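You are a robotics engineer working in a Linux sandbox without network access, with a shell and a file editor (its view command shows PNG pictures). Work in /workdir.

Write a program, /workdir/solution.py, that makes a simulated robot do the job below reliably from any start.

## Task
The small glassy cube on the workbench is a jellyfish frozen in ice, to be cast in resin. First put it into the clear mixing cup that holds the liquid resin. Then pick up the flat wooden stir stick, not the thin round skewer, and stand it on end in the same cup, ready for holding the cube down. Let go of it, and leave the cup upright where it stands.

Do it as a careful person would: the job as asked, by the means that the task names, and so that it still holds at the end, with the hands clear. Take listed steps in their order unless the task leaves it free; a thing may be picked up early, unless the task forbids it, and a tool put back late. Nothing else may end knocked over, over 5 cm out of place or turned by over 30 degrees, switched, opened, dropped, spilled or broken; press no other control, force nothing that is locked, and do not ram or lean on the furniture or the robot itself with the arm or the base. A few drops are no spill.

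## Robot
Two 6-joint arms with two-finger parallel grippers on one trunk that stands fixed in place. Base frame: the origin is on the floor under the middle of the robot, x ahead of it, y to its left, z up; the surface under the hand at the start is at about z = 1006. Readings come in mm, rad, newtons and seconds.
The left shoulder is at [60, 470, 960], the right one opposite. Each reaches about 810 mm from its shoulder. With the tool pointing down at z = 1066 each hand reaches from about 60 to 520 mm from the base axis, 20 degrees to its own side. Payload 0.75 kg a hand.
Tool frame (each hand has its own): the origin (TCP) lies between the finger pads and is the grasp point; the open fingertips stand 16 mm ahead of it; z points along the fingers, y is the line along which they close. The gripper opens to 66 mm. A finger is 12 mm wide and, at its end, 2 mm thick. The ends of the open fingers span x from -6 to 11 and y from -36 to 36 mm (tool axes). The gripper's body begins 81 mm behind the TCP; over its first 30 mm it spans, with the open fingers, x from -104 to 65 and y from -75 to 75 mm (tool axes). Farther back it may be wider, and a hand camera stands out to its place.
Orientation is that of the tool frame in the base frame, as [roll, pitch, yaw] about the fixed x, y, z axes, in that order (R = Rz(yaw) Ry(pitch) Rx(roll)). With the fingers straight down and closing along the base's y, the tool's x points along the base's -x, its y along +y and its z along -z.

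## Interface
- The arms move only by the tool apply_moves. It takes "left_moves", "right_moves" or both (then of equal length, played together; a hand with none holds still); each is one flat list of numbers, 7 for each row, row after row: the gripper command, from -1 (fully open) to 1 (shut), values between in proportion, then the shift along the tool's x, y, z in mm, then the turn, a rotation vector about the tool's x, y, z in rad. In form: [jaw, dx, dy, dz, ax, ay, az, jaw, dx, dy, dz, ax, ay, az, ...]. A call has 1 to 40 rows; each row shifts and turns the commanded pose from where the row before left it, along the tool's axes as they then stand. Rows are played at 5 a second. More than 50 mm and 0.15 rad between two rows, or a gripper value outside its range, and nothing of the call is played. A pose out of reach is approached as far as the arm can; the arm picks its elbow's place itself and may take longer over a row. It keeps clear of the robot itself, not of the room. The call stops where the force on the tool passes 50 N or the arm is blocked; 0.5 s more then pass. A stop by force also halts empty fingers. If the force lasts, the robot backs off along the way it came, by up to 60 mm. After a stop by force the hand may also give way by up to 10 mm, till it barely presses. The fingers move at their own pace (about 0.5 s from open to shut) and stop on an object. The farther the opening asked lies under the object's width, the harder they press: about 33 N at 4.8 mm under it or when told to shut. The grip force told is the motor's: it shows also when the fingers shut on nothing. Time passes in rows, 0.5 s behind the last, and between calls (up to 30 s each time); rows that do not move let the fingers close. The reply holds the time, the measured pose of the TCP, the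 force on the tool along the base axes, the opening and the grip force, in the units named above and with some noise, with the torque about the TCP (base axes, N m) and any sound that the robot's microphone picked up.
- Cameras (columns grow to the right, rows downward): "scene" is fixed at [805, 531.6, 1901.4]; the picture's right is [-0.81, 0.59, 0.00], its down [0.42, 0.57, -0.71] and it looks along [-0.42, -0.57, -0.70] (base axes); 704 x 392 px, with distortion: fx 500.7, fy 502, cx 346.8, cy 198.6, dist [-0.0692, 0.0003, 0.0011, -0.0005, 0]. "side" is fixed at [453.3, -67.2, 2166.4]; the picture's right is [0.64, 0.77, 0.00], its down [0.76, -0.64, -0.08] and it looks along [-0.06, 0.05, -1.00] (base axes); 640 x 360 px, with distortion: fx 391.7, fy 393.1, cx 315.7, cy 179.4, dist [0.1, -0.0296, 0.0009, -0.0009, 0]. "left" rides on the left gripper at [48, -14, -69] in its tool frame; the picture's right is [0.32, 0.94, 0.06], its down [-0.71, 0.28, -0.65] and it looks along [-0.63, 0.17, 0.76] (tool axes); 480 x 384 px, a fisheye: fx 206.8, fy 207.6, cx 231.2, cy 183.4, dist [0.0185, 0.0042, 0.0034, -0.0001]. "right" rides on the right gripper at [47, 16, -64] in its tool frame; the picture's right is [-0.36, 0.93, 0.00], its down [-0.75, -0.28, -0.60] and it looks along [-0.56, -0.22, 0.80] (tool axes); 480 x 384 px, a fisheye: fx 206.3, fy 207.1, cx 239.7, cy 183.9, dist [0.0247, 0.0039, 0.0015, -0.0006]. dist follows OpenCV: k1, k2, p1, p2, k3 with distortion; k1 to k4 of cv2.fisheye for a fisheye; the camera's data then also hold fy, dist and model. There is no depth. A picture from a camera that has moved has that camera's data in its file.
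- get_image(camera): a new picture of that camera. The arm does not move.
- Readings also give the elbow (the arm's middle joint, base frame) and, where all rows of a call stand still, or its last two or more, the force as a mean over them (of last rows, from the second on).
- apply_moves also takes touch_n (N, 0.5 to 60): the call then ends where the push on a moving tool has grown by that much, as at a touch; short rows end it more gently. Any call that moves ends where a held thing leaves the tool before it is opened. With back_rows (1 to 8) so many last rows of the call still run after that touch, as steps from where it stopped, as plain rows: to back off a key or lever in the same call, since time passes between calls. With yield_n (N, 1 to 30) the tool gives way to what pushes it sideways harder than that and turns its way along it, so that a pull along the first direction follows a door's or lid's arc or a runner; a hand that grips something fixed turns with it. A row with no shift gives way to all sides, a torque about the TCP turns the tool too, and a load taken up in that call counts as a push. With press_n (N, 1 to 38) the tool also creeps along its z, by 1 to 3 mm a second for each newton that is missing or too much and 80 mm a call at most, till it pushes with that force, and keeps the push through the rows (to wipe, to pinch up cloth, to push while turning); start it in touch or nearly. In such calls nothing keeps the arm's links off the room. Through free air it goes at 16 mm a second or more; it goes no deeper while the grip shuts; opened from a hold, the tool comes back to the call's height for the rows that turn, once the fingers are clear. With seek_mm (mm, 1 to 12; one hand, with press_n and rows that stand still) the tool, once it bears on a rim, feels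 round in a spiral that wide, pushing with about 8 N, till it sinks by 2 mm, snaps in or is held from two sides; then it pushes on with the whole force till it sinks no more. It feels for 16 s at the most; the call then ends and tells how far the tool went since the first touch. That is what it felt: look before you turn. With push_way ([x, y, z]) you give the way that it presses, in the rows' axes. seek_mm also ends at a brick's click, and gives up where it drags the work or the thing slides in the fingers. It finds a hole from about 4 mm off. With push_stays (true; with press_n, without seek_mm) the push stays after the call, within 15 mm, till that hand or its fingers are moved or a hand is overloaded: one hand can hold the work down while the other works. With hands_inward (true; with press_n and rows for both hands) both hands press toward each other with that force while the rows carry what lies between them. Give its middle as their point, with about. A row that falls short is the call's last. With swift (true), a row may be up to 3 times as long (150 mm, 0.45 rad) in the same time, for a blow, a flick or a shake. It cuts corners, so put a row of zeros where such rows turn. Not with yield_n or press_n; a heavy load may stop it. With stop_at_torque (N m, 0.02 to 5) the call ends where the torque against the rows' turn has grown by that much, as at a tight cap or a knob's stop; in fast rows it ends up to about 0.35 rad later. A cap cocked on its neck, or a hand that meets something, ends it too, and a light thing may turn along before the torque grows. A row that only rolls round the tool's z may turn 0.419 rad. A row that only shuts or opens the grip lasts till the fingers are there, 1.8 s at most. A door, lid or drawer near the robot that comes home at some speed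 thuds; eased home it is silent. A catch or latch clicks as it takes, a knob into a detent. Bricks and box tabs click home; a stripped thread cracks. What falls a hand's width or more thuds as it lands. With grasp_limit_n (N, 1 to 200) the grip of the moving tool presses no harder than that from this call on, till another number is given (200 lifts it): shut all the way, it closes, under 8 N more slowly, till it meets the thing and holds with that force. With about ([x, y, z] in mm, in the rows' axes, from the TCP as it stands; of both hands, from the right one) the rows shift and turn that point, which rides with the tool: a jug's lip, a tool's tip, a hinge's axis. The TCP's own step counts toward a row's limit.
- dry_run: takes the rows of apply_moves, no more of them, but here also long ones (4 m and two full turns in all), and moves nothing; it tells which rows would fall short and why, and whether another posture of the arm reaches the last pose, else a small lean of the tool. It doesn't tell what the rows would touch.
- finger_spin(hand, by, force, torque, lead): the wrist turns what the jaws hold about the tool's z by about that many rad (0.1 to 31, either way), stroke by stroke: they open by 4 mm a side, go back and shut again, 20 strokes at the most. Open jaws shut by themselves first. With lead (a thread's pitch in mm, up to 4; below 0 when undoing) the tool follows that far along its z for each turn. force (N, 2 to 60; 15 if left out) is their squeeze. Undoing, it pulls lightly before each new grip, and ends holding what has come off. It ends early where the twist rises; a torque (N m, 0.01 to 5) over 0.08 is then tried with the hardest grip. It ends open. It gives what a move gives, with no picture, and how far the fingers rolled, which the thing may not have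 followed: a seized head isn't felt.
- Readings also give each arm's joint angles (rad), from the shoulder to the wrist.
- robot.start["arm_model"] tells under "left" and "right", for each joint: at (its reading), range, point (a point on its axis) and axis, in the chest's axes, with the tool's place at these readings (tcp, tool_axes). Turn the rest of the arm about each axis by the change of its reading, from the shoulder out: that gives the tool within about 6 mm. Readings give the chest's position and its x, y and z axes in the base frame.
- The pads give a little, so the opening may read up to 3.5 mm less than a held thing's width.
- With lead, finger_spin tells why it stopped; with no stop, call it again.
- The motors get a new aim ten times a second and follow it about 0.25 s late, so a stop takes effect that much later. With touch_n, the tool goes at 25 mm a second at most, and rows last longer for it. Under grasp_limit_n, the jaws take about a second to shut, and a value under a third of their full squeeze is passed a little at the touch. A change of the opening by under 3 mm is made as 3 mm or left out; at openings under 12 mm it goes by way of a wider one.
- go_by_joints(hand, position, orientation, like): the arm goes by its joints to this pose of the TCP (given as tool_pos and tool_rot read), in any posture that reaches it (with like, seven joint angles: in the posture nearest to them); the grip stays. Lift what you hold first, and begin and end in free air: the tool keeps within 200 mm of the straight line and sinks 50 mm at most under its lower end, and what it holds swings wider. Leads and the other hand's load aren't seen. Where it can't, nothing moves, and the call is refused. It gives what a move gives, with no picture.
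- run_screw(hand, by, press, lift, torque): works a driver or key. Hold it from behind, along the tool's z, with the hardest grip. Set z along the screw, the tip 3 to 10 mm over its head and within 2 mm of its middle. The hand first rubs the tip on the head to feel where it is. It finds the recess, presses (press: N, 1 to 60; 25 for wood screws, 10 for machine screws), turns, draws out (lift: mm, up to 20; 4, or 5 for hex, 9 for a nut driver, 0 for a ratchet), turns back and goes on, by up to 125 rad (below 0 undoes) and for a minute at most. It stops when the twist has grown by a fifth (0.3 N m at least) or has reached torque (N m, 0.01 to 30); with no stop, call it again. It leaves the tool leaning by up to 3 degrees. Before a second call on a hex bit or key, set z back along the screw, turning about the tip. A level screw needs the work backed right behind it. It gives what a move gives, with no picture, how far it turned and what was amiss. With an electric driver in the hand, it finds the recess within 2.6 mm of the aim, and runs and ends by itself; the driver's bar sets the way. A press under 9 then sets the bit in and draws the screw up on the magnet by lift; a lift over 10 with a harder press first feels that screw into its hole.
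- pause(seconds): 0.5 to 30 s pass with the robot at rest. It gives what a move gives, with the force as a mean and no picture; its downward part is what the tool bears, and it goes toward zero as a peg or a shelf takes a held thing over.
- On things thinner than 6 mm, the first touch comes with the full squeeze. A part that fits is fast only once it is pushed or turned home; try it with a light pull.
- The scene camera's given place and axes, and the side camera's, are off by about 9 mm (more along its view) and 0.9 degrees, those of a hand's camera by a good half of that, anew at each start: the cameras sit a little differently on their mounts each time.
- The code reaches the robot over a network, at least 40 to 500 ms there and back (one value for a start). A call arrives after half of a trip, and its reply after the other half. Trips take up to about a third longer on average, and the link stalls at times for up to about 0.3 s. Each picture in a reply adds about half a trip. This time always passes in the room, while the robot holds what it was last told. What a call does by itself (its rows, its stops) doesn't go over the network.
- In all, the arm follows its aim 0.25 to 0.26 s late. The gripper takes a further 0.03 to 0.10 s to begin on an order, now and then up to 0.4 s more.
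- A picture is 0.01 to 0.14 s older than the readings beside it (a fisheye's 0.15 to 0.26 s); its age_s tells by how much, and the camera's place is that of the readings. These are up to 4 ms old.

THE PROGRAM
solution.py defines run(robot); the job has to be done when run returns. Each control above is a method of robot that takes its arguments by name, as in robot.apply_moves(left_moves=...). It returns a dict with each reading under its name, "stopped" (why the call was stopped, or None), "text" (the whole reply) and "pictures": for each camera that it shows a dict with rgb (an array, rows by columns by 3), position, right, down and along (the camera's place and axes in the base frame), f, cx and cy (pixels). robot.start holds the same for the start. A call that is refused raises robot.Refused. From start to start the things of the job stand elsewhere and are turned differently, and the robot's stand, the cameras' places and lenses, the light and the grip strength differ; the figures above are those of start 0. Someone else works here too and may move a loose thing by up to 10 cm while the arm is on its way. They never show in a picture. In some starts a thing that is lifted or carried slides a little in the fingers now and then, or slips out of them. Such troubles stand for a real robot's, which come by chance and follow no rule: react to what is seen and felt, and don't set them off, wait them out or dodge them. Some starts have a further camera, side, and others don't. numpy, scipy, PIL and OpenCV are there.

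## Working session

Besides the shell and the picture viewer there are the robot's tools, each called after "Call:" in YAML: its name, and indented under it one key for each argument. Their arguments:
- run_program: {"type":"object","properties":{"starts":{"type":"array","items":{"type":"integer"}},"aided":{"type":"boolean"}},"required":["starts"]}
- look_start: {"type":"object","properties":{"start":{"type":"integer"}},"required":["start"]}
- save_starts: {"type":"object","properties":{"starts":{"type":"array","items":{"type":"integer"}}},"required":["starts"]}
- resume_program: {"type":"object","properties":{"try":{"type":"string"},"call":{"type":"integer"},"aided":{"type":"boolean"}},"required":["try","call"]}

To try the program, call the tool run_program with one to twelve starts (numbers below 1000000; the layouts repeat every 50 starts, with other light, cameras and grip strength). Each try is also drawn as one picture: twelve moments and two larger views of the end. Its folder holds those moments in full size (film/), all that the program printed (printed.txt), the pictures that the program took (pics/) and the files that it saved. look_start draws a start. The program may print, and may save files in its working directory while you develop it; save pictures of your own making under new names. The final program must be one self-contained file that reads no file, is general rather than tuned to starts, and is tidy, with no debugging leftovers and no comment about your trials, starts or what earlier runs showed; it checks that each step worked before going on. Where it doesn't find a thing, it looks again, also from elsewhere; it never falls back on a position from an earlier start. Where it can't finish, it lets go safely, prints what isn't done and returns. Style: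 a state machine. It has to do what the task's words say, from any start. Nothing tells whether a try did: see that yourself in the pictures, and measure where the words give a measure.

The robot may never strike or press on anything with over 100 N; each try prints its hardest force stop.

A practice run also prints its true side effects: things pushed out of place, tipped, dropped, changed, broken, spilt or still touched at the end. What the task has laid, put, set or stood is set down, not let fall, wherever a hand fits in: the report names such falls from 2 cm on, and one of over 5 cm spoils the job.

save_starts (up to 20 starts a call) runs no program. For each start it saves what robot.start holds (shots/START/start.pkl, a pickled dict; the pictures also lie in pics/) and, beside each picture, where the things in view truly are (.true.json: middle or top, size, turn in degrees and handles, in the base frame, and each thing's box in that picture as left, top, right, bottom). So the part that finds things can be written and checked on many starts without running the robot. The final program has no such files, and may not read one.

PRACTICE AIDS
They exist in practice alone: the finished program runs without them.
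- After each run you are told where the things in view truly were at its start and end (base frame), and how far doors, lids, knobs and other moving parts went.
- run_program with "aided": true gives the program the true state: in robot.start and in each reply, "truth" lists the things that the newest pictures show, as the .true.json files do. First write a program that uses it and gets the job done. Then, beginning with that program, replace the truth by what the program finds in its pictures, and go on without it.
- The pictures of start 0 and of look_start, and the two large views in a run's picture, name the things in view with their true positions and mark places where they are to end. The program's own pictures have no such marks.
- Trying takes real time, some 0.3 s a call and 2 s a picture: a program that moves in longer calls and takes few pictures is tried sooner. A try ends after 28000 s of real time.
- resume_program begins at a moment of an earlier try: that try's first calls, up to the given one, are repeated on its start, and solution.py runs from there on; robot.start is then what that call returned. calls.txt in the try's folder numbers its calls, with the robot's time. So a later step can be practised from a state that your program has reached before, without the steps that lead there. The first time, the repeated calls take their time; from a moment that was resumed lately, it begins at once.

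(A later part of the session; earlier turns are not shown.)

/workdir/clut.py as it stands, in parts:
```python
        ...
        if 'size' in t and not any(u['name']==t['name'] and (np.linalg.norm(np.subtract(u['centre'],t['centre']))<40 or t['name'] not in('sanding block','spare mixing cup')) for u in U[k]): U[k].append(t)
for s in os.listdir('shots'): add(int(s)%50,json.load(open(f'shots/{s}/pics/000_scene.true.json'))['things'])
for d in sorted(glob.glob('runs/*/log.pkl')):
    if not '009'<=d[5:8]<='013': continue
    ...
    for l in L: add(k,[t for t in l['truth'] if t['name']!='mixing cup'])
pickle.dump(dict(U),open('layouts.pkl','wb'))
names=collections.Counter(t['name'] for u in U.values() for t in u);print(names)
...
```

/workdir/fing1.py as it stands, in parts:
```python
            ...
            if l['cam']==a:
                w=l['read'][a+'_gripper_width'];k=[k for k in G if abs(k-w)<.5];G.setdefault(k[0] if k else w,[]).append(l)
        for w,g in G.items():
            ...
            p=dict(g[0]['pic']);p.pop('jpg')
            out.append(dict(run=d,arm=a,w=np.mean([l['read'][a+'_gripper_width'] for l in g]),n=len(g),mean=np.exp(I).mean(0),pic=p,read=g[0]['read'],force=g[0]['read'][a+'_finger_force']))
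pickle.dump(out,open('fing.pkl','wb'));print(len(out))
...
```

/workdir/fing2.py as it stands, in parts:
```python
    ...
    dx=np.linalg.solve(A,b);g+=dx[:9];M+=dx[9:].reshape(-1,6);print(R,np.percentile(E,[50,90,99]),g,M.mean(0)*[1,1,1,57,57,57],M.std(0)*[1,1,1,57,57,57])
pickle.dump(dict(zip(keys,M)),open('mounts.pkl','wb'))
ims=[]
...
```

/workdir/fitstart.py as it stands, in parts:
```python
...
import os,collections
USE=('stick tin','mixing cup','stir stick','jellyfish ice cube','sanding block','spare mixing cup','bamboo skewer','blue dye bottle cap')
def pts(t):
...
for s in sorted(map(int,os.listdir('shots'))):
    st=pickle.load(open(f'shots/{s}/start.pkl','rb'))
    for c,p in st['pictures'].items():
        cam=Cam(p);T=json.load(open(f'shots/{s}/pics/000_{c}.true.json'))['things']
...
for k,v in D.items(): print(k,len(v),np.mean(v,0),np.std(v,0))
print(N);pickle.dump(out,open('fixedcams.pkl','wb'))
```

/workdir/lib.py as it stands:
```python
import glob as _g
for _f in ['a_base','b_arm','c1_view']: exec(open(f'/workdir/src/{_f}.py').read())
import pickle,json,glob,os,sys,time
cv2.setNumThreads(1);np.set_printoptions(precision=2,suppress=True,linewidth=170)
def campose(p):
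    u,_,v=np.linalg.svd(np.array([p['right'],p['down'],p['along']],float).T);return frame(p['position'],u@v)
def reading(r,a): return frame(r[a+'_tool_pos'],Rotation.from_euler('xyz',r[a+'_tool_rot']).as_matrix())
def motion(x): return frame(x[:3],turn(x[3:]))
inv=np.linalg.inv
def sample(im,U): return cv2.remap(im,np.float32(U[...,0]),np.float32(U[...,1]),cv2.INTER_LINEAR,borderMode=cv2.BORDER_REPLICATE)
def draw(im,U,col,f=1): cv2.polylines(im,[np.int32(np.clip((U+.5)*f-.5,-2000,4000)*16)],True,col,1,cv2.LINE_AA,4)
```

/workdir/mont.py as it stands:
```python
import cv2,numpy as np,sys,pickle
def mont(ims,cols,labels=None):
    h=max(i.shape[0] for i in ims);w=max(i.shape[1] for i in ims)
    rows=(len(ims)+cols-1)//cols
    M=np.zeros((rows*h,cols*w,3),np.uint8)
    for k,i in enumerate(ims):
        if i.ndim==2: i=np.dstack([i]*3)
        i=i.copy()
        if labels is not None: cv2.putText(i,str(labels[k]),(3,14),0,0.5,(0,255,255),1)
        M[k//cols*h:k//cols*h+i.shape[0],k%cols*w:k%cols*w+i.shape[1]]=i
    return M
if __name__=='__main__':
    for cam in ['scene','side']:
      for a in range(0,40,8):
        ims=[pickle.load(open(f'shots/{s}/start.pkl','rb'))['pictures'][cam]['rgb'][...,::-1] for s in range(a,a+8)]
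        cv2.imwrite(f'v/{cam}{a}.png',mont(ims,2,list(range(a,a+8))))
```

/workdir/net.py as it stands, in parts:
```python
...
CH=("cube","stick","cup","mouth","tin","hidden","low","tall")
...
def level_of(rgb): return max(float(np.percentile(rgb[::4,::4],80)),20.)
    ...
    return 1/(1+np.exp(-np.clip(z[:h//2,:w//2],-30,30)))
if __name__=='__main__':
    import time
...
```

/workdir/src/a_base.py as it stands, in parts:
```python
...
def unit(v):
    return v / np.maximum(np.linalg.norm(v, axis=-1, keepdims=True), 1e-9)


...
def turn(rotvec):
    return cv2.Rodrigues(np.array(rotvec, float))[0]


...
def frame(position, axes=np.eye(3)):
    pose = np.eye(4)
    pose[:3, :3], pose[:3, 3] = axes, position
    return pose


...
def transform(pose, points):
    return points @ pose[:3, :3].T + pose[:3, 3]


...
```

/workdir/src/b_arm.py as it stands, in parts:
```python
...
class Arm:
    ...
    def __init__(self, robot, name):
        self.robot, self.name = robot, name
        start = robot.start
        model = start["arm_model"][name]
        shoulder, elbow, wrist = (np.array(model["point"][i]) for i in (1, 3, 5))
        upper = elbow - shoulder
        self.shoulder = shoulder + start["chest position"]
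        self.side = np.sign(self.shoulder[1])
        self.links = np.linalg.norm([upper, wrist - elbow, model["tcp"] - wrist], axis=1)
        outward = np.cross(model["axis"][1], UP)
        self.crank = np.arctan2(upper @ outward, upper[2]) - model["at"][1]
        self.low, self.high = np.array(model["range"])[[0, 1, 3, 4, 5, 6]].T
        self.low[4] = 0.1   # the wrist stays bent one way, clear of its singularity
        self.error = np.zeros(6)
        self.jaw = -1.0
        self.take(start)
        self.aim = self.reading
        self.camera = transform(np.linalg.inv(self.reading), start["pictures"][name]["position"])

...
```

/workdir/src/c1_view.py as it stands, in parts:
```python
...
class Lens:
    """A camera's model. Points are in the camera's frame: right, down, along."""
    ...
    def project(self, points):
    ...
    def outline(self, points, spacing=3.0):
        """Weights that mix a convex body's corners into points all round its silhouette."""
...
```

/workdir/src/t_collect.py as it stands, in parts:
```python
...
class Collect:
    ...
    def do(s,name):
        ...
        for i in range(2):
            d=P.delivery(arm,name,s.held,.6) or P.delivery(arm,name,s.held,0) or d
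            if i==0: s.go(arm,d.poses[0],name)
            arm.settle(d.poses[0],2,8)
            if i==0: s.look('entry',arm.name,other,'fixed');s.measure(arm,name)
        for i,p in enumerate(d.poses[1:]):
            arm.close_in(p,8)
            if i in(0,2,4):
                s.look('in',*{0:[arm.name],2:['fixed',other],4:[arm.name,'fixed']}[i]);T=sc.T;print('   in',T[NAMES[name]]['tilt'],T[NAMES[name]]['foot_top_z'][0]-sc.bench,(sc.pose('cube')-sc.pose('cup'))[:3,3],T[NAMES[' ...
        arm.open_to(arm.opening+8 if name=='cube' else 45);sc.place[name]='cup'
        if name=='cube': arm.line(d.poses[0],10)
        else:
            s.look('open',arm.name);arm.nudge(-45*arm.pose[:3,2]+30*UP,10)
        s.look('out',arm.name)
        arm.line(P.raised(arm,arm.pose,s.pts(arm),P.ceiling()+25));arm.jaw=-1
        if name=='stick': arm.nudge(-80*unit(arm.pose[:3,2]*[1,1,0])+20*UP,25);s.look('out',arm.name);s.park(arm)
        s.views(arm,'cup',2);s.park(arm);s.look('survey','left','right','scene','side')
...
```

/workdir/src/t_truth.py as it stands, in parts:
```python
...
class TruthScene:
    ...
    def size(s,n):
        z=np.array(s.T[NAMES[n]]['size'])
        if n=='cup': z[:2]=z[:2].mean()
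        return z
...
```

```bash
cd /workdir && cat > src/c0_shapes.py <<'E'
# ---------------------------------------------------------------- things

# Usual sizes (length, width, height); the filter finds how far the real ones differ.
USUAL_SIZE = {"cube": np.array([47.0, 47.0, 39.0]), "stick": np.array([205.0, 22.6, 3.4]),
              "cup": np.array([98.0, 98.0, 129.5]), "tin": np.array([77.5, 77.5, 113.0])}
TAPER = {"cup": 0.8, "tin": 1.0}   # foot's width over rim's width


def ring(radius, z, count=28):
    angles = np.arange(count) * 2 * np.pi / count
    return np.c_[radius * np.cos(angles), radius * np.sin(angles), np.full(count, z)]


def rounded_box(radii):
    """Corners of a unit box whose edges are rounded by these radii along x, y and z."""
    arc = unit(np.array(list(itertools.product((0, 1), repeat=3))[1:], float))
    corner = np.unique(0.5 - np.array(radii) * (1 - arc), axis=0)
    return np.vstack([corner * signs for signs in itertools.product((-1, 1), repeat=3)])


# The convex bodies that the network outlines, as fractions of their thing's size.
SHAPES = {"cube": rounded_box([0.08, 0.08, 0.096]),
          "stick": rounded_box([0.02, 0.18, 0.0]),
          "cup": np.vstack([ring(TAPER["cup"] / 2, -0.5), ring(0.5, 0.5)]),
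          "mouth": ring(0.5, 0.5),
          "tin": np.vstack([ring(0.5, -0.5), ring(0.5, 0.5)])}


def finger_wedge(opening, sign):
    """Corners of the last 40 mm of a finger, in the tool frame."""
    tip = itertools.product((-0.7, 9.2), (0.0, 1.9), [16.0])
    back = itertools.product((-14.8, 17.2), (3.9, 19.3), [-24.0])
    return (np.array([*tip, *back]) + [0, opening / 2, 0]) * [1, sign, 1]


E
sed -i "s/'b_arm','c1_view'/'b_arm','c0_shapes','c1_view'/" lib.py
cat > recs.py <<'E'
"""Round-0 records: one per picture, with poses from truth, boxes and readings."""
from lib import *
NAMES={'cube':'jellyfish ice cube','cup':'mixing cup','stick':'stir stick','tin':'stick tin'}
LAY=pickle.load(open('layouts.pkl','rb'));FIX=pickle.load(open('fixedcams.pkl','rb'));MNT=pickle.load(open('mounts.pkl','rb'))
def enc(rgb): return cv2.imencode('.jpg',rgb,[cv2.IMWRITE_JPEG_QUALITY,98,cv2.IMWRITE_JPEG_SAMPLING_FACTOR,cv2.IMWRITE_JPEG_SAMPLING_FACTOR_444])[1]
def shot_log(s):
    st=pickle.load(open(f'shots/{s}/start.pkl','rb'));T=json.load(open(f'shots/{s}/pics/000_scene.true.json'))['things'];L=[]
    for c in('scene','side','left','right'):
        if c in st['pictures']:
            p=dict(st['pictures'][c]);p['jpg']=enc(p.pop('rgb'));L.append(dict(cam=c,tag='start',pic=p,truth=T,read={k:v for k,v in st.items() if k not in('pictures','text','arm_model')}))
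    return L
def records(src,s,L):
    cur=[dict(t) for t in LAY.get(s%50,[])];out=[];place=dict(cube='bench',stick='bench',cup='bench',tin='bench')
    for i,l in enumerate(L):
        fresh=set()
        for t in l['truth']:
            if 'size' not in t: continue
            c=[(np.linalg.norm(np.subtract(u['centre'],t['centre'])),j) for j,u in enumerate(cur) if u['name']==t['name']]
            if c and(min(c)[0]<70 or t['name'] not in('sanding block','spare mixing cup')): cur[min(c)[1]]=t
            else: cur.append(t)
            fresh.add(t['name'])
        T={t['name']:t for t in cur};r=l['read'];bench=np.mean([t['foot_top_z'][0] for t in cur if t['name'] in('mixing cup','sanding block')]+[T['mixing cup']['centre'][2]-T['mixing cup']['size'][2]/2])
        hands={a:dict(pose=reading(r,a),elbow=np.array(r[a+'_elbow']),shoulder=np.array([60,470*k,0])+r['chest position'],opening=r[a+'_gripper_width'],force=r[a+'_finger_force']) for a,k in(('left',1),('right',-1))}
        things={}
        for n,N in NAMES.items():
            if N not in T: continue
            t=T[N];c=np.array(t['centre']);size=np.array(t['size']);pose=frame(c,turn(np.radians(t['yaw'])*UP))
            if n!='stick': size[:2]=size[:2].mean()
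            hold=[a for a,h in hands.items() if h['force']>3 and h['opening']>10 and(h['opening']>32)==(n=='cube') and (place[n]==a or np.linalg.norm(c-h['pose'][:3,3])<130)] if n in('cube','stick') else []
            if hold: place[n]=hold[0]
            elif n in('cube','stick') and np.hypot(*(c-T['mixing cup']['centre'])[:2])<45 and t['foot_top_z'][1]>bench+55: place[n]='cup'
            elif abs(t['foot_top_z'][0]-bench)<3 and t['foot_top_z'][1]-t['foot_top_z'][0]<size[2]+3 and t['tilt']%180<3: place[n]='bench'
            else: place[n]='odd'
            things[n]=dict(pose=pose,size=size,place=place[n],known=place[n]=='bench',fresh=N in fresh,truth=t)
        c=l['cam'];P=campose(l['pic'])
        if c in hands: mount=MNT.get((s,c));pose=P@motion(np.zeros(6) if mount is None else mount);band=(.1,14);own=mount is not None
        else: x=FIX.get((s,c),np.zeros(6));pose=frame(P[:3,3]+x[:3],turn(x[3:])@P[:3,:3]);band=(0,0) if(s,c) in FIX else(.03,0);own=False
        out.append(dict(src=src,start=s,i=i,cam=c,tag=l['tag'],pic=l['pic'],read=r,pose=pose,band=band,own=own,bench=bench,things=things,hands=hands,clutter=[t for t in cur if t['name'] not in NAMES.values()]))
    return out
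def sources():
    R=[d[:-8] for d in sorted(glob.glob('runs/*/log.pkl')) if d[5:8]>='009' and d[5:8] not in('014','015')];ran={int(d.split('start')[1]) for d in R}
    return R+[f'shots/{s}' for s in sorted(map(int,os.listdir('shots'))) if s not in ran]
def load(src):
    if src.startswith('shots'): s=int(src[6:]);return records(src,s,shot_log(s))
    s=int(src.split('start')[1]);return records(src,s,(shot_log(s) if os.path.exists(f'shots/{s}') else [])+pickle.load(open(src+'/log.pkl','rb')))
def picture(r): return dict(r['pic'],rgb=cv2.imdecode(r['pic']['jpg'],1))
E
cat > label.py <<'E'
"""Targets and weights (half resolution) for one record."""
from recs import *
from net import CH,level_of
IX={n:i for i,n in enumerate(CH)};_R={}
def rays(lens):
    k=tuple(lens.focal)+tuple(lens.centre)
    if k not in _R:
        if len(_R)>8: _R.clear()
        w,h=lens.extent//2;U=np.stack(np.meshgrid(np.arange(w),np.arange(h)),-1).reshape(-1,2)*2+.5;q=(U-lens.centre)/lens.focal
        def mk(q):
            if not lens.fisheye: return unit(np.c_[q,np.ones(len(q))])
            a=np.linalg.norm(q,axis=1)+1e-9;return np.c_[q*(np.sin(a)/a)[:,None],np.cos(a)]
        for _ in range(9): q=q+.8*(U-lens.project(mk(q)))/lens.focal
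        _R[k]=mk(q).reshape(h,w,3).astype('f4')
    return _R[k]
def hit_planes(D,N,b):
    """first hit of rays from the origin with {N x<=b}"""
    lo=np.zeros(D.shape[:2],'f4');hi=np.full(D.shape[:2],1e6,'f4')
    for n,c in zip(np.float32(N),np.float32(b)):
        d=D@n+np.float32(1e-9);t=c/d;lo=np.maximum(lo,np.where(d<0,t,0));hi=np.minimum(hi,np.where(d>0,t,np.float32(1e6)))
    return np.where(lo<hi,lo,np.float32(1e6))
def hit_box(D,T,lo,hi):
    N=np.r_[T[:3,:3].T,-T[:3,:3].T];return hit_planes(D,N,np.r_[hi,-np.array(lo)]+N@T[:3,3])
def hit_hull(D,P):
    from scipy.spatial import ConvexHull
    E=np.unique(ConvexHull(P).equations.round(4),axis=0);return hit_planes(D,E[:,:3],-E[:,3])
def hit_capsule(D,a,b,r):
    a=np.float32(a);v=np.float32(b-a);dv=D@v;da=D@a;s=np.clip((da*dv-a@v)/(v@v-dv*dv+1e-3),0,1);t=da+s*dv
    d2=a@a+2*s*(a@v)+s*s*(v@v)-t*t;return np.where((d2<r*r)&(t>r),t,np.float32(1e6))
def fill(U,shape,grow=1):
    """anti-aliased polygon, grown by `grow` full-resolution px"""
    h,w=shape;out=np.zeros((h,w),'f4');V=(np.clip(U,-3000,3000)+.5)/2
    x0,y0=np.maximum(np.floor(V.min(0))-3,0).astype(int);x1,y1=np.minimum(np.ceil(V.max(0))+3,[w,h]).astype(int)
    if x1<=x0 or y1<=y0: return out
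    m=np.zeros(((y1-y0)*8,(x1-x0)*8),'u1');cv2.fillPoly(m,[np.int32(np.round(((V-[x0,y0])*8-.5)*16))],255,cv2.LINE_8,4)
    if grow: m=cv2.dilate(m,np.uint8(np.hypot(*np.mgrid[-4:5,-4:5])<=4*grow-.3))
    out[y0:y1,x0:x1]=cv2.resize(cv2.blur(m,(9,9)),(x1-x0,y1-y0),interpolation=cv2.INTER_AREA)/255;return out
def sil(lens,P,shape,grow=1):
    if unit(P)[:,2].max()<(.1 if lens.fisheye else .6): return np.zeros(shape,'f4')
    Q=lens.outline(P,1.)@P
    if len(Q)>=160:
        ax=unit(unit(Q).mean(0));A=np.r_[Q,P];r=unit(np.array([ax[2],0,-ax[0]]));u=unit(A);fl=u@np.c_[r,np.cross(ax,r)]/np.maximum(u@ax,.02)[:,None]
        if(u@ax).min()>.05:
            hv=cv2.convexHull(np.float32(100*fl[len(Q):]),returnPoints=False).ravel()+len(Q);k=np.r_[:len(Q),hv];f=fl[k]-fl[k].mean(0);Q=A[k[np.argsort(np.arctan2(f[:,1],f[:,0]))]]
    return fill(lens.project(Q),shape,grow)
def dist_out(m): return 2*cv2.distanceTransform(np.uint8(m<.5),cv2.DIST_L2,3)
def grow(m,px): return dist_out(m.astype('f4'))<=px
def edge(m): return np.maximum(dist_out(m),dist_out(1-m))
def robot_depth(D,C,h,own):
    T=C@h['pose'];w=h['opening']/2;p=lambda x:transform(C,x);wrist=transform(T,np.array([0,0,-200.]))
    d=[hit_capsule(D,p(h['shoulder']),p(h['elbow']),55),hit_capsule(D,p(h['shoulder']),p(h['shoulder']-[0,0,50]),85),hit_box(D,T,(-38,-88,-112),(38,88,-70))]
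    if not own: d+=[hit_capsule(D,p(h['elbow']),wrist,65),hit_capsule(D,wrist,transform(T,np.array([0,0,-110.])),58),hit_box(D,T,(-115,-35,-150),(72,35,-85)),hit_box(D,T,(25,-35,-90),(72,35,-50))]
    d+=[hit_box(D,T,(-30,lo,-100),(30,hi,-22)) if own else hit_box(D,T,(-30,lo,-100),(30,hi,22)) for lo,hi in((w-5,w+44),(-w-44,-w+5))]
    return np.min(d,0)
def labels(r,pic=None):
    pic=pic or picture(r);lens=Lens(pic);D=rays(lens);sh=D.shape[:2];C=inv(r['pose']);f=lens.focal[0];rough=r['band'][0]>0
    Y=np.zeros(sh+(8,),'f4');W=np.ones(sh+(8,),'f4');small=cv2.resize(pic['rgb'],sh[::-1],interpolation=cv2.INTER_AREA).astype('f4');lev=level_of(pic['rgb']);g=small.mean(2)/lev
    depth=np.min([robot_depth(D,C,h,a==r['cam']) for a,h in r['hands'].items()],0);hull=depth<1e5
    dark=np.clip((.6-g)/.15+.5,0,1)*(small.max(2)-small.min(2)<.25*small.max(2)+14);hid=hull*dark;wh=np.where(hull,.15,1).astype('f4');core=np.zeros(sh,'f4');border=np.zeros(sh,bool)
    if r['cam'] in r['hands']:
        h=r['hands'][r['cam']];T=C@h['pose'];ang=np.arccos(np.clip(D[...,2],-1,1));top=np.zeros(sh,bool);top[:sh[0]//2]=1
        B=np.int32(ang*200);m=np.bincount(B[top],g[top],400)/np.maximum(np.bincount(B[top],minlength=400),1);k=200+np.argmax((m[198:358]+m[197:357]-m[201:361]-m[202:362])*(m[203:363]<.1)*(m[203:363]>0))
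        if m[k+3]<.1: border=B>=k
        tips=np.zeros(sh,bool)
        for s in(-1,1):
            P=finger_wedge(h['opening'],s);E=P[:4]+(P[4:]-P[:4])*1.8;E[1::2,1]=s*(h['opening']/2+26);Q=transform(T,np.r_[P,E]);core=np.maximum(core,sil(lens,Q,sh));depth=np.minimum(depth,cv2.erode(hit_hull(D,Q),np.ones((3,3))))
            tips|=grow(sil(lens,transform(T,np.r_[P[:4],P[:4]+(P[4:]-P[:4])*.7]),sh),10)
        if r['own']:
            hid=np.where(tips,core,np.maximum(hid,core));wh[tips]=1
        else:
            near=edge(core)<28;hid=np.where(near,dark,np.maximum(hid,core));wh[near]=.03;depth[near]=50;core=core*~near
        hid[border]=1;depth[border]=0;wh[edge(border.astype('f4'))<4]*=.2
    S={};Z={}
    for n,t in r['things'].items():
        T=C@t['pose'];c=T[:3,3]
        if t['known']: S[n]=sil(lens,transform(T,SHAPES[n]*t['size']),sh);Z[n]=np.minimum(cv2.erode(hit_box(D,T,-t['size']/2,t['size']/2),np.ones((5,5))),np.linalg.norm(c)+120)
        else: S[n]=np.float32(D@unit(c)>np.sqrt(max(1-((t['size'].max()*(.8 if n!='stick' else .53))/np.linalg.norm(c))**2,0)));Z[n]=np.linalg.norm(c)+60
    for n in('cube','stick','cup','mouth','tin'):
        b='cup' if n=='mouth' else n;i=IX[n]
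        if b not in r['things']: W[...,i]=0;continue
        t=r['things'][b];T=C@t['pose'];d=np.linalg.norm(T[:3,3]);m=S[b] if n==b else sil(lens,transform(T,SHAPES[n]*t['size']),sh)
        bd=t.get('band',r['band']);band=f*(bd[0]+bd[1]/max(d-t['size'].max()/3,60))
        if n=='cube' and t['place']=='cup':
            a=np.arccos(np.clip(D@unit(T[:3,3]),-1,1));m=np.float32(a*f<f*13/d-band);Y[...,i]=m;W[...,i]=np.maximum(m*.5,(a*f>f*45/d+band))
        elif not t['known']: W[...,i]=~grow(m,band+3)
        else:
            Y[...,i]=m
            if band: W[...,i]=edge(m)>band
            if n in('cube','stick') and t['place']!='bench':
                cu=r['things']['cup'];P=transform(t['pose'],SHAPES[n]*t['size']);low=P[P[:,2].argmin()]-cu['pose'][:3,3]
                if np.hypot(*low[:2])<55 and low[2]<.3*cu['size'][2]:
                    liquid=sil(lens,transform(C@cu['pose'],np.r_[ring(.4,-.5),ring(.48,.25)]*cu['size']),sh);W[...,i]*=np.where(grow(liquid,band+1),.0 if band else .03,1)
        if n==b and t['known'] and not band:
            front=(m>.1)&(Z[b]<depth-3);wh[front&(hid>.1)]=0
        W[...,i]*=np.where(grow((hid>.4)&(depth<Z[b]+3),2),np.where(grow(m,band+25),0,.3),1)
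    Y[...,IX['hidden']]=hid;W[...,IX['hidden']]=wh
    # clutter footprints, 15 mm over the bench
    Dw=D@np.float32(r['pose'][:3,:3].T);tt=(r['bench']+15-r['pose'][2,3])/np.minimum(Dw[...,2],-1e-3);X=r['pose'][:2,3]+tt[...,None]*Dw[...,:2];seen=(Dw[...,2]<-.12)&(tt<1800)&(tt>0)
    G=np.zeros((500,800),'u1');gp=lambda p:np.int32(np.round([(p[...,1]+1000)/2.5,p[...,0]/2.5])).T
    names=[t['name'] for t in r['clutter']]
    if 'tongs' in names and names.count('spare mixing cup')==2 and 'blue dye bottle' in names:
        P=np.vstack([ring(120,0)+t['pose'][:3,3] for t in r['things'].values() if t['place']=='bench']+[ring(30+t['size'][0]/2,0)+t['centre'] for t in r['clutter'] if t['name'] in('tongs','sanding block','spare mixing cup','blue dye bottle','hard felt polishing block')])
        cv2.fillConvexPoly(G,cv2.convexHull(gp(P)),1)
    zone=seen&(sample(G,np.stack([(X[...,1]+1000)/2.5,X[...,0]/2.5],-1))>0);low=np.zeros(sh,'f4');tall=low.copy();wl=np.ones(sh,'f4')
    for t in r['clutter']:
        n=t['name'];a=np.array(t['size'])/2
        if n.endswith('cap') or 'skewer' in n or np.linalg.norm(np.array(t['centre'][:2])-[450,0])>900: continue
        L=(X-t['centre'][:2])@turn(np.radians(t['yaw'])*UP)[:2,:2]
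        e=np.hypot(L[...,0],L[...,1])-a[0] if any(k in n for k in('cup','bottle','beaker')) else np.maximum(abs(L[...,0])-a[0],abs(L[...,1])-a[1])
        if n=='tongs':
            box=seen&(e<14+14*np.hypot(Dw[...,0],Dw[...,1])/np.maximum(-Dw[...,2],.1))
            if box.any():
                q=np.log((small[...,0]+6)/(small[...,1]+6));red=box&(q-np.percentile(q[box],25)>.42)
                hinge=box&(e<4)&(g<.55)&grow(red,4)
                k=int(np.clip(f*12/np.median(tt[box]),1,15))|1;m=cv2.morphologyEx(np.uint8(red|hinge),cv2.MORPH_CLOSE,cv2.getStructuringElement(cv2.MORPH_ELLIPSE,(k,k)))>0
                low=np.maximum(low,m);wl[seen&(e<3)&~m]=.1
        elif a[2]>20: tall=np.maximum(tall,seen&(e<0))
        else: low=np.maximum(low,seen&(e<0))
        zone|=seen&(e<12)
    for n,m,w in(('low',low,wl),('tall',tall,1)):
        w=w*(zone&~grow((hid>.4)&(depth<tt),3))
        for b,t in r['things'].items():
            if b=='tin' or t['place']!='bench' or b=='cube': w=w*np.where(S[b]>.5,np.where(grow(m,6),0,1),1)
        if rough: w=w*0
        Y[...,IX[n]]=cv2.blur(m,(2,2),anchor=(0,0))*0+m;W[...,IX[n]]=w
    return np.uint8(Y*255+.5),np.uint8(W*255+.5)
COL=np.array([[255,255,0],[0,255,0],[255,0,0],[255,0,255],[0,165,255],[255,255,255],[0,0,255],[0,255,255]])
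def overlay(rgb,Y,W=None,f=1):
    im=cv2.resize(np.uint8(255*(rgb[...,::-1]/255)**.75),None,fx=f,fy=f,interpolation=cv2.INTER_CUBIC if f>1 else cv2.INTER_AREA)
    for i in range(8):
        for A,th,k in((W,.02,.35),(Y,.5,1)):
            if A is None: continue
            m=cv2.resize(np.float32(A[...,i]),im.shape[1::-1])>th;e=m&~(cv2.erode(np.uint8(m),cv2.getStructuringElement(cv2.MORPH_CROSS,(3,3)))>0);im[e]=k*COL[i]+(1-k)*im[e]
    return im
def pack(r):
    pic=picture(r);Y,W=labels(r,pic);spots=[]
    for i in range(8):
        m=(Y[...,i]>128)&(W[...,i]>100)
        if i==5: m=(Y[...,i]>60)&(Y[...,i]<200)&(W[...,i]==255)
        if m.sum()>3: p=np.argwhere(m)[:,::-1]*2;spots.append((i,p[np.random.randint(len(p),size=12)]))
    return dict(jpg=r['pic']['jpg'],lab=zlib.compress(np.stack([Y[...,:4],Y[...,4:],W[...,:4],W[...,4:]]).tobytes(),3),shape=Y.shape[:2],spots=spots,level=level_of(pic['rgb']),rough=r['band'][0]>0,**{k:r[k] for k in('src','start','i','cam','tag')})
if __name__=='__main__':
    from mont import mont
    R=load(sys.argv[1]);ims=[];t0=time.time()
    for i in map(int,sys.argv[2].split(',')):
        p=picture(R[i]);Y,W=labels(R[i],p);ims.append(overlay(p['rgb'],Y/255,W/255,700/p['rgb'].shape[1] if R[i]['cam'][0]=='s' else 1.02))
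    print(time.time()-t0);cv2.imwrite('v/a.png',mont(ims,2))
E
export OPENBLAS_NUM_THREADS=1; python label.py runs/012_start16 0,42,51,10,26,39
```

```text
0.45010876655578613/workdir/label.py:46: RuntimeWarning: overflow encountered in multiply
  def dist_out(m): return 2*cv2.distanceTransform(np.uint8(m<.5),cv2.DIST_L2,3)
```

View /workdir/v/a.png

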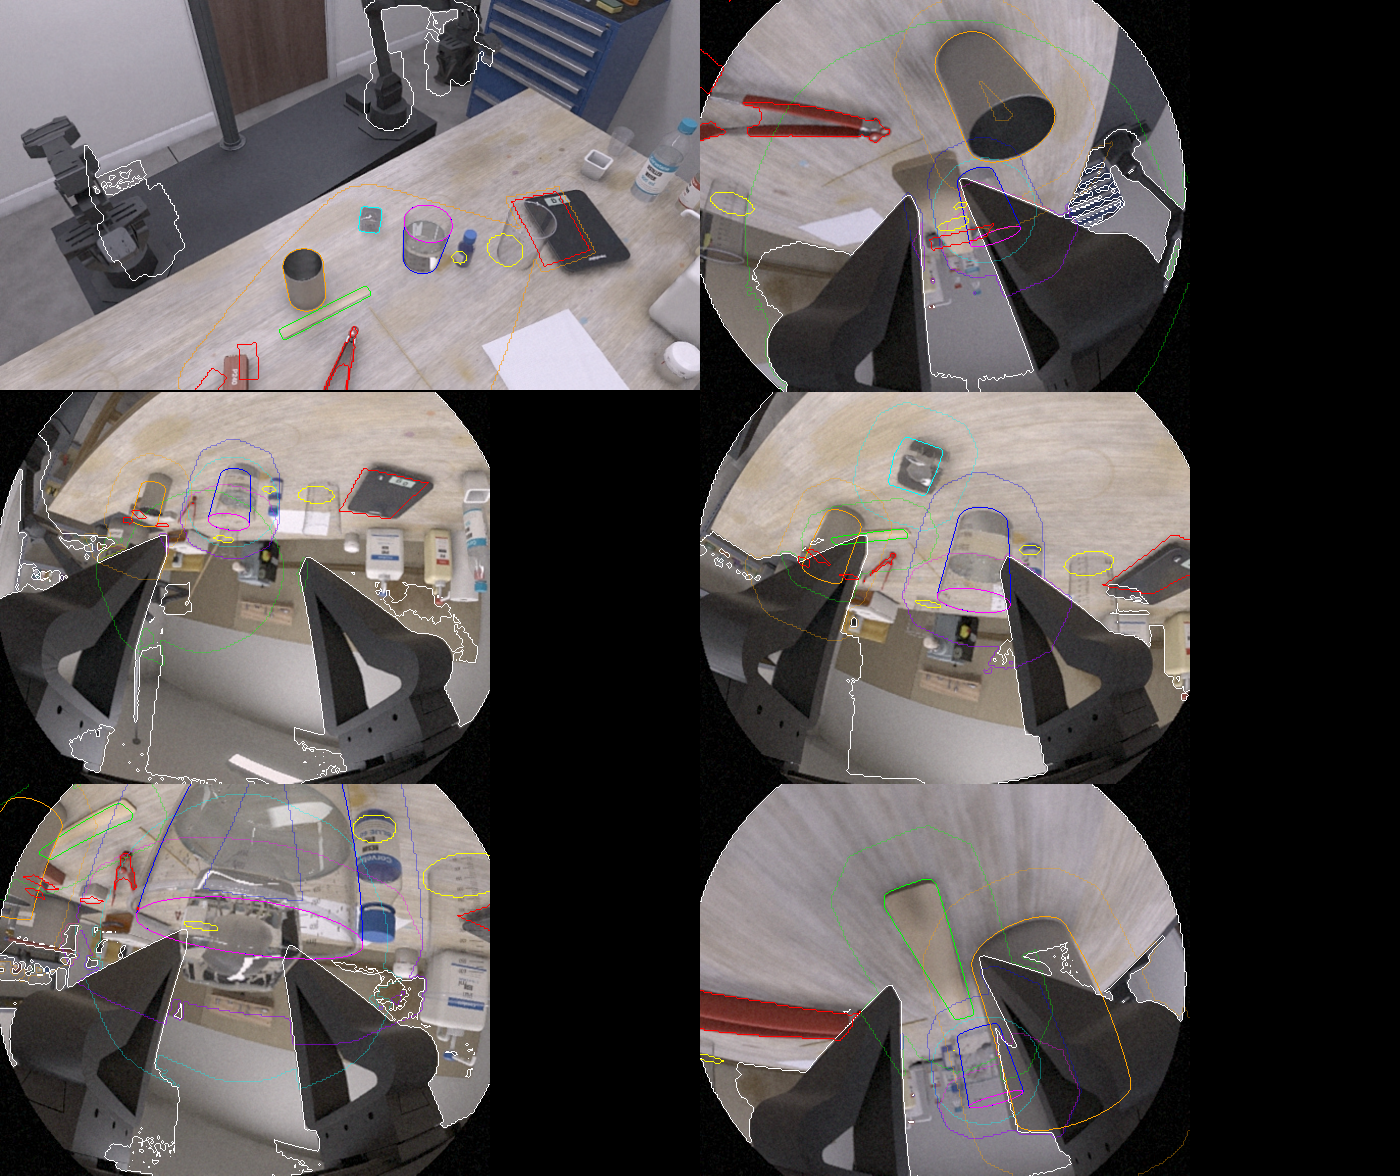

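```bash
cd /workdir && python - <<'E'
from recs import *
for s in(16,166):
    st=pickle.load(open(f'shots/{s}/start.pkl','rb'));print(st['arm_model']['right']['point'][1],st['chest position'],st['pictures']['scene']['position'])
    print([(t['name'],t['centre'],t.get('yaw')) for t in json.load(open(f'shots/{s}/pics/000_scene.true.json'))['things']])
print([(t['centre'],t['yaw'],t['size']) for t in LAY[16] if t['name']=='sanding block'])
L=pickle.load(open('runs/012_start16/log.pkl','rb'))
print({(t['name'],tuple(t['centre']),t['yaw']) for l in L for t in l['truth'] if t['name'] in('sanding block','tongs')})
n=0
for s in range(40):
    A,B=[json.load(open(f'shots/{k}/pics/000_scene.true.json'))['things'] for k in(s,s+150)]
    print(s,[(t['name'][:9],int(min(np.linalg.norm(np.subtract(t['centre'],u['centre'])) for u in B if u['name']==t['name']))) for t in A if any(u['name']==t['name'] for u in B) and min(np.linalg.norm(np.subtract(t['centre'],u['centre'])) for u in B if u['name']==t['name'])>1.5],end=' ')
E
```

```text
[60.0, -470.0, 0.0] [0.1, 0.1, 959.9] [ 924.7 -467.2 1828. ]
[('jellyfish ice cube', [434.0, 33.0, 984.0], 130.0), ('mixing cup', [586.0, 53.0, 1030.0], 57.0), ('stir stick', [548.0, -199.0, 966.0], -101.0), ('sanding block', [552.0, -423.0, 978.0], -34.0), ('sanding block', [553.0, -536.0, 978.0], -71.0), ('stick tin', [487.0, -203.0, 1022.0], -109.0), ('hard felt polishing block', [680.0, -438.0, 981.0], -100.0), ('kitchen scale tare button', [679.0, 384.0, 984.0], None)]
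[60.0, -470.0, 0.0] [-0.1, 0.0, 959.9] [ 990.    54.6 1924.8]
[('jellyfish ice cube', [434.0, 33.0, 984.0], 130.0), ('mixing cup', [586.0, 53.0, 1030.0], 57.0), ('stir stick', [548.0, -199.0, 966.0], -101.0), ('sanding block', [552.0, -423.0, 978.0], -34.0), ('sanding block', [553.0, -536.0, 978.0], -71.0), ('stick tin', [487.0, -203.0, 1022.0], -109.0), ('hard felt polishing block', [680.0, -438.0, 981.0], -100.0), ('kitchen scale tare button', [679.0, 384.0, 984.0], None)]
[([552.0, -423.0, 978.0], -34.0, [90.0, 44.0, 28.0]), ([553.0, -536.0, 978.0], -71.0, [90.0, 44.0, 28.0])]
{('sanding block', (553.0, -536.0, 978.0), -71.0), ('tongs', (716.0, -304.0, 980.0), -58.0), ('sanding block', (552.0, -423.0, 978.0), -34.0)}
0 [] 1 [] 2 [] 3 [] 4 [] 5 [] 6 [] 7 [] 8 [] 9 [] 10 [] 11 [] 12 [] 13 [] 14 [] 15 [] 16 [] 17 [] 18 [] 19 [] 20 [] 21 [] 22 [] 23 [] 24 [] 25 [] 26 [] 27 [] 28 [] 29 [] 30 [] 31 [] 32 [] 33 [] 34 [] 35 [] 36 [] 37 [] 38 [] 39 [] 
```

```bash
cd /workdir && export OPENBLAS_NUM_THREADS=1; python - <<'E' 2>/dev/null
from label import *
R=load('runs/012_start16');p=picture(R[0]);Y,W=labels(R[0],p);cv2.imwrite('v/a.png',overlay(p['rgb'],Y/255,W/255,2));print(R[0]['hands'])
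E
```

```text
{'left': {'pose': array([[  -1.  ,    0.  ,   -0.01,  299.9 ],
       [   0.  ,    1.  ,   -0.  ,  470.6 ],
       [   0.01,   -0.  ,   -1.  , 1157.3 ],
       [   0.  ,    0.  ,    0.  ,    1.  ]]), 'elbow': array([  16.8,  470. , 1263. ]), 'shoulder': array([ 60.1, 470.1, 959.9]), 'opening': 65.9, 'force': 0.0}, 'right': {'pose': array([[  -1.  ,    0.01,   -0.01,  300.4 ],
       [   0.01,    1.  ,    0.  , -470.2 ],
       [   0.01,    0.  ,   -1.  , 1158.  ],
       [   0.  ,    0.  ,    0.  ,    1.  ]]), 'elbow': array([  17.1, -469.7, 1263. ]), 'shoulder': array([  60.1, -469.9,  959.9]), 'opening': 65.9, 'force': 0.1}}
```

View /workdir/v/a.png

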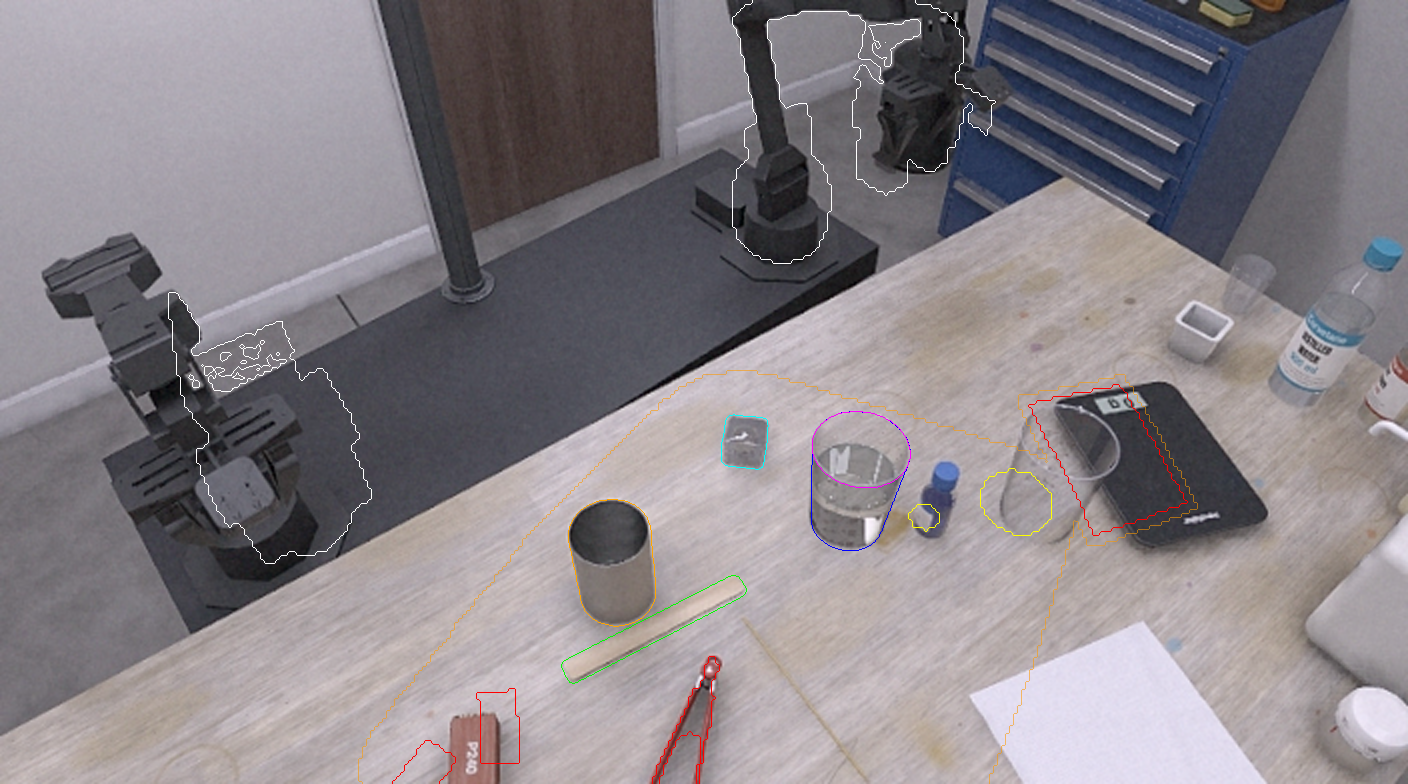

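```bash
cd /workdir && export OPENBLAS_NUM_THREADS=1; python - <<'E'
s=open('label.py').read()
s=s.replace("lens.project(mk(q)))","lens.project(1000*mk(q)))")
s=s.replace("def dist_out(m): return 2*cv2.distanceTransform(np.uint8(m<.5),cv2.DIST_L2,3)","def dist_out(m): return 2*np.minimum(cv2.distanceTransform(np.uint8(m<.5),cv2.DIST_L2,3),1e4)")
s=s.replace("def robot_depth(D,C,h,own):","""def robot_core(D,C,h,own):
    T=C@h['pose'];w=h['opening']/2;p=lambda x:transform(C,x);wrist=transform(T,np.array([0,0,-200.]))
    d=[hit_capsule(D,p(h['shoulder']),p(h['elbow']),35),hit_box(D,T,(-25,-73,-103),(25,73,-80))]
    if not own: d+=[hit_capsule(D,p(h['elbow']),wrist,45),hit_capsule(D,wrist,transform(T,np.array([0,0,-110.])),40),hit_box(D,T,(-104,-21,-140),(30,21,-97))]
    d+=[hit_box(D,T,(-14,lo,-78),(17,hi,-40)) for lo,hi in((w+10,w+27),(-w-27,-w-10))]
    if not own: d+=[hit_box(D,T,(-15,lo,-50),(18,hi,16)) for lo,hi in((w,w+20),(-w-20,-w))]
    return np.min(d,0)<1e5
def robot_depth(D,C,h,own):""")
s=s.replace("hid=hull*dark;wh=np.where(hull,.15,1).astype('f4')","hid=hull*dark;sure=np.any([robot_core(D,C,h,a==r['cam']) for a,h in r['hands'].items()],0);wh=np.where(hull,np.where((hid>.1)&~sure|(hid<.9)&sure&(g<.75),0,.2),1).astype('f4')")
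s=s.replace("hid=np.where(tips,core,np.maximum(hid,core));wh[tips]=1","hid=np.where(tips,core,np.maximum(hid,core));wh[(core>.9)&(dark>.9)]=.2;wh[(core>.1)&(dark<.9)]=0;wh[tips]=1")
s=s.replace("hid[border]=1;depth[border]=0;","hid[border]=1;wh[border]=.3;depth[border]=0;")
s=s.replace("cv2.blur(m,(2,2),anchor=(0,0))*0+m","m")
open('label.py','w').write(s)
E
cat > shape0.py <<'E'
# average the fixed-camera pictures in a vertical plane through the cup's axis, to see its profile
from label import *
from mont import mont
acc={};
for s in sorted(map(int,os.listdir('shots'))):
    r=load(f'shots/{s}')[0];p=picture(r);lens=Lens(p);im=p['rgb'].astype('f4').mean(2)/level_of(p['rgb'])
    for n in('cup','tin'):
        t=r['things'][n];c=t['pose'][:3,3];v=unit((c-r['pose'][:3,3])*[1,1,0]);u=np.cross(v,UP);a,b=np.meshgrid(np.linspace(-.7,.7,351),np.linspace(.7,-.7,351))
        for k,P in enumerate([c+a[...,None]*u*t['size'][0]+b[...,None]*UP*t['size'][2]]+[c+(a[...,None]*u+b[...,None]*v)*t['size'][0]+z*UP*t['size'][2] for z in(.5,-.5)]):
            acc.setdefault((n,k),[]).append(sample(im,lens.project(transform(inv(r['pose']),P.reshape(-1,3))).reshape(351,351,2)))
ims=[]
for (n,k),v in acc.items():
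    m=np.median(v,0);im=np.dstack([np.uint8(np.clip((m-.65)*650 if n=='cup' else m*240,0,255))]*3);q=.4 if n=='cup' else .5
    pts=[(x*np.interp(z,[-.5,.5],[q,.5]),z) for x in(-1,1) for z in np.linspace(-.5,.5,11)] if k==0 else ring(.5 if k==1 else q,0)[:,:2]
    for x,z in pts: cv2.circle(im,(int(round(175+250*x)),int(round(175-250*z))),1,(0,0,255),-1)
    ims.append(im)
cv2.imwrite('v/a.png',mont(ims,3))
E
python shape0.py
```

```text
(no output)
```

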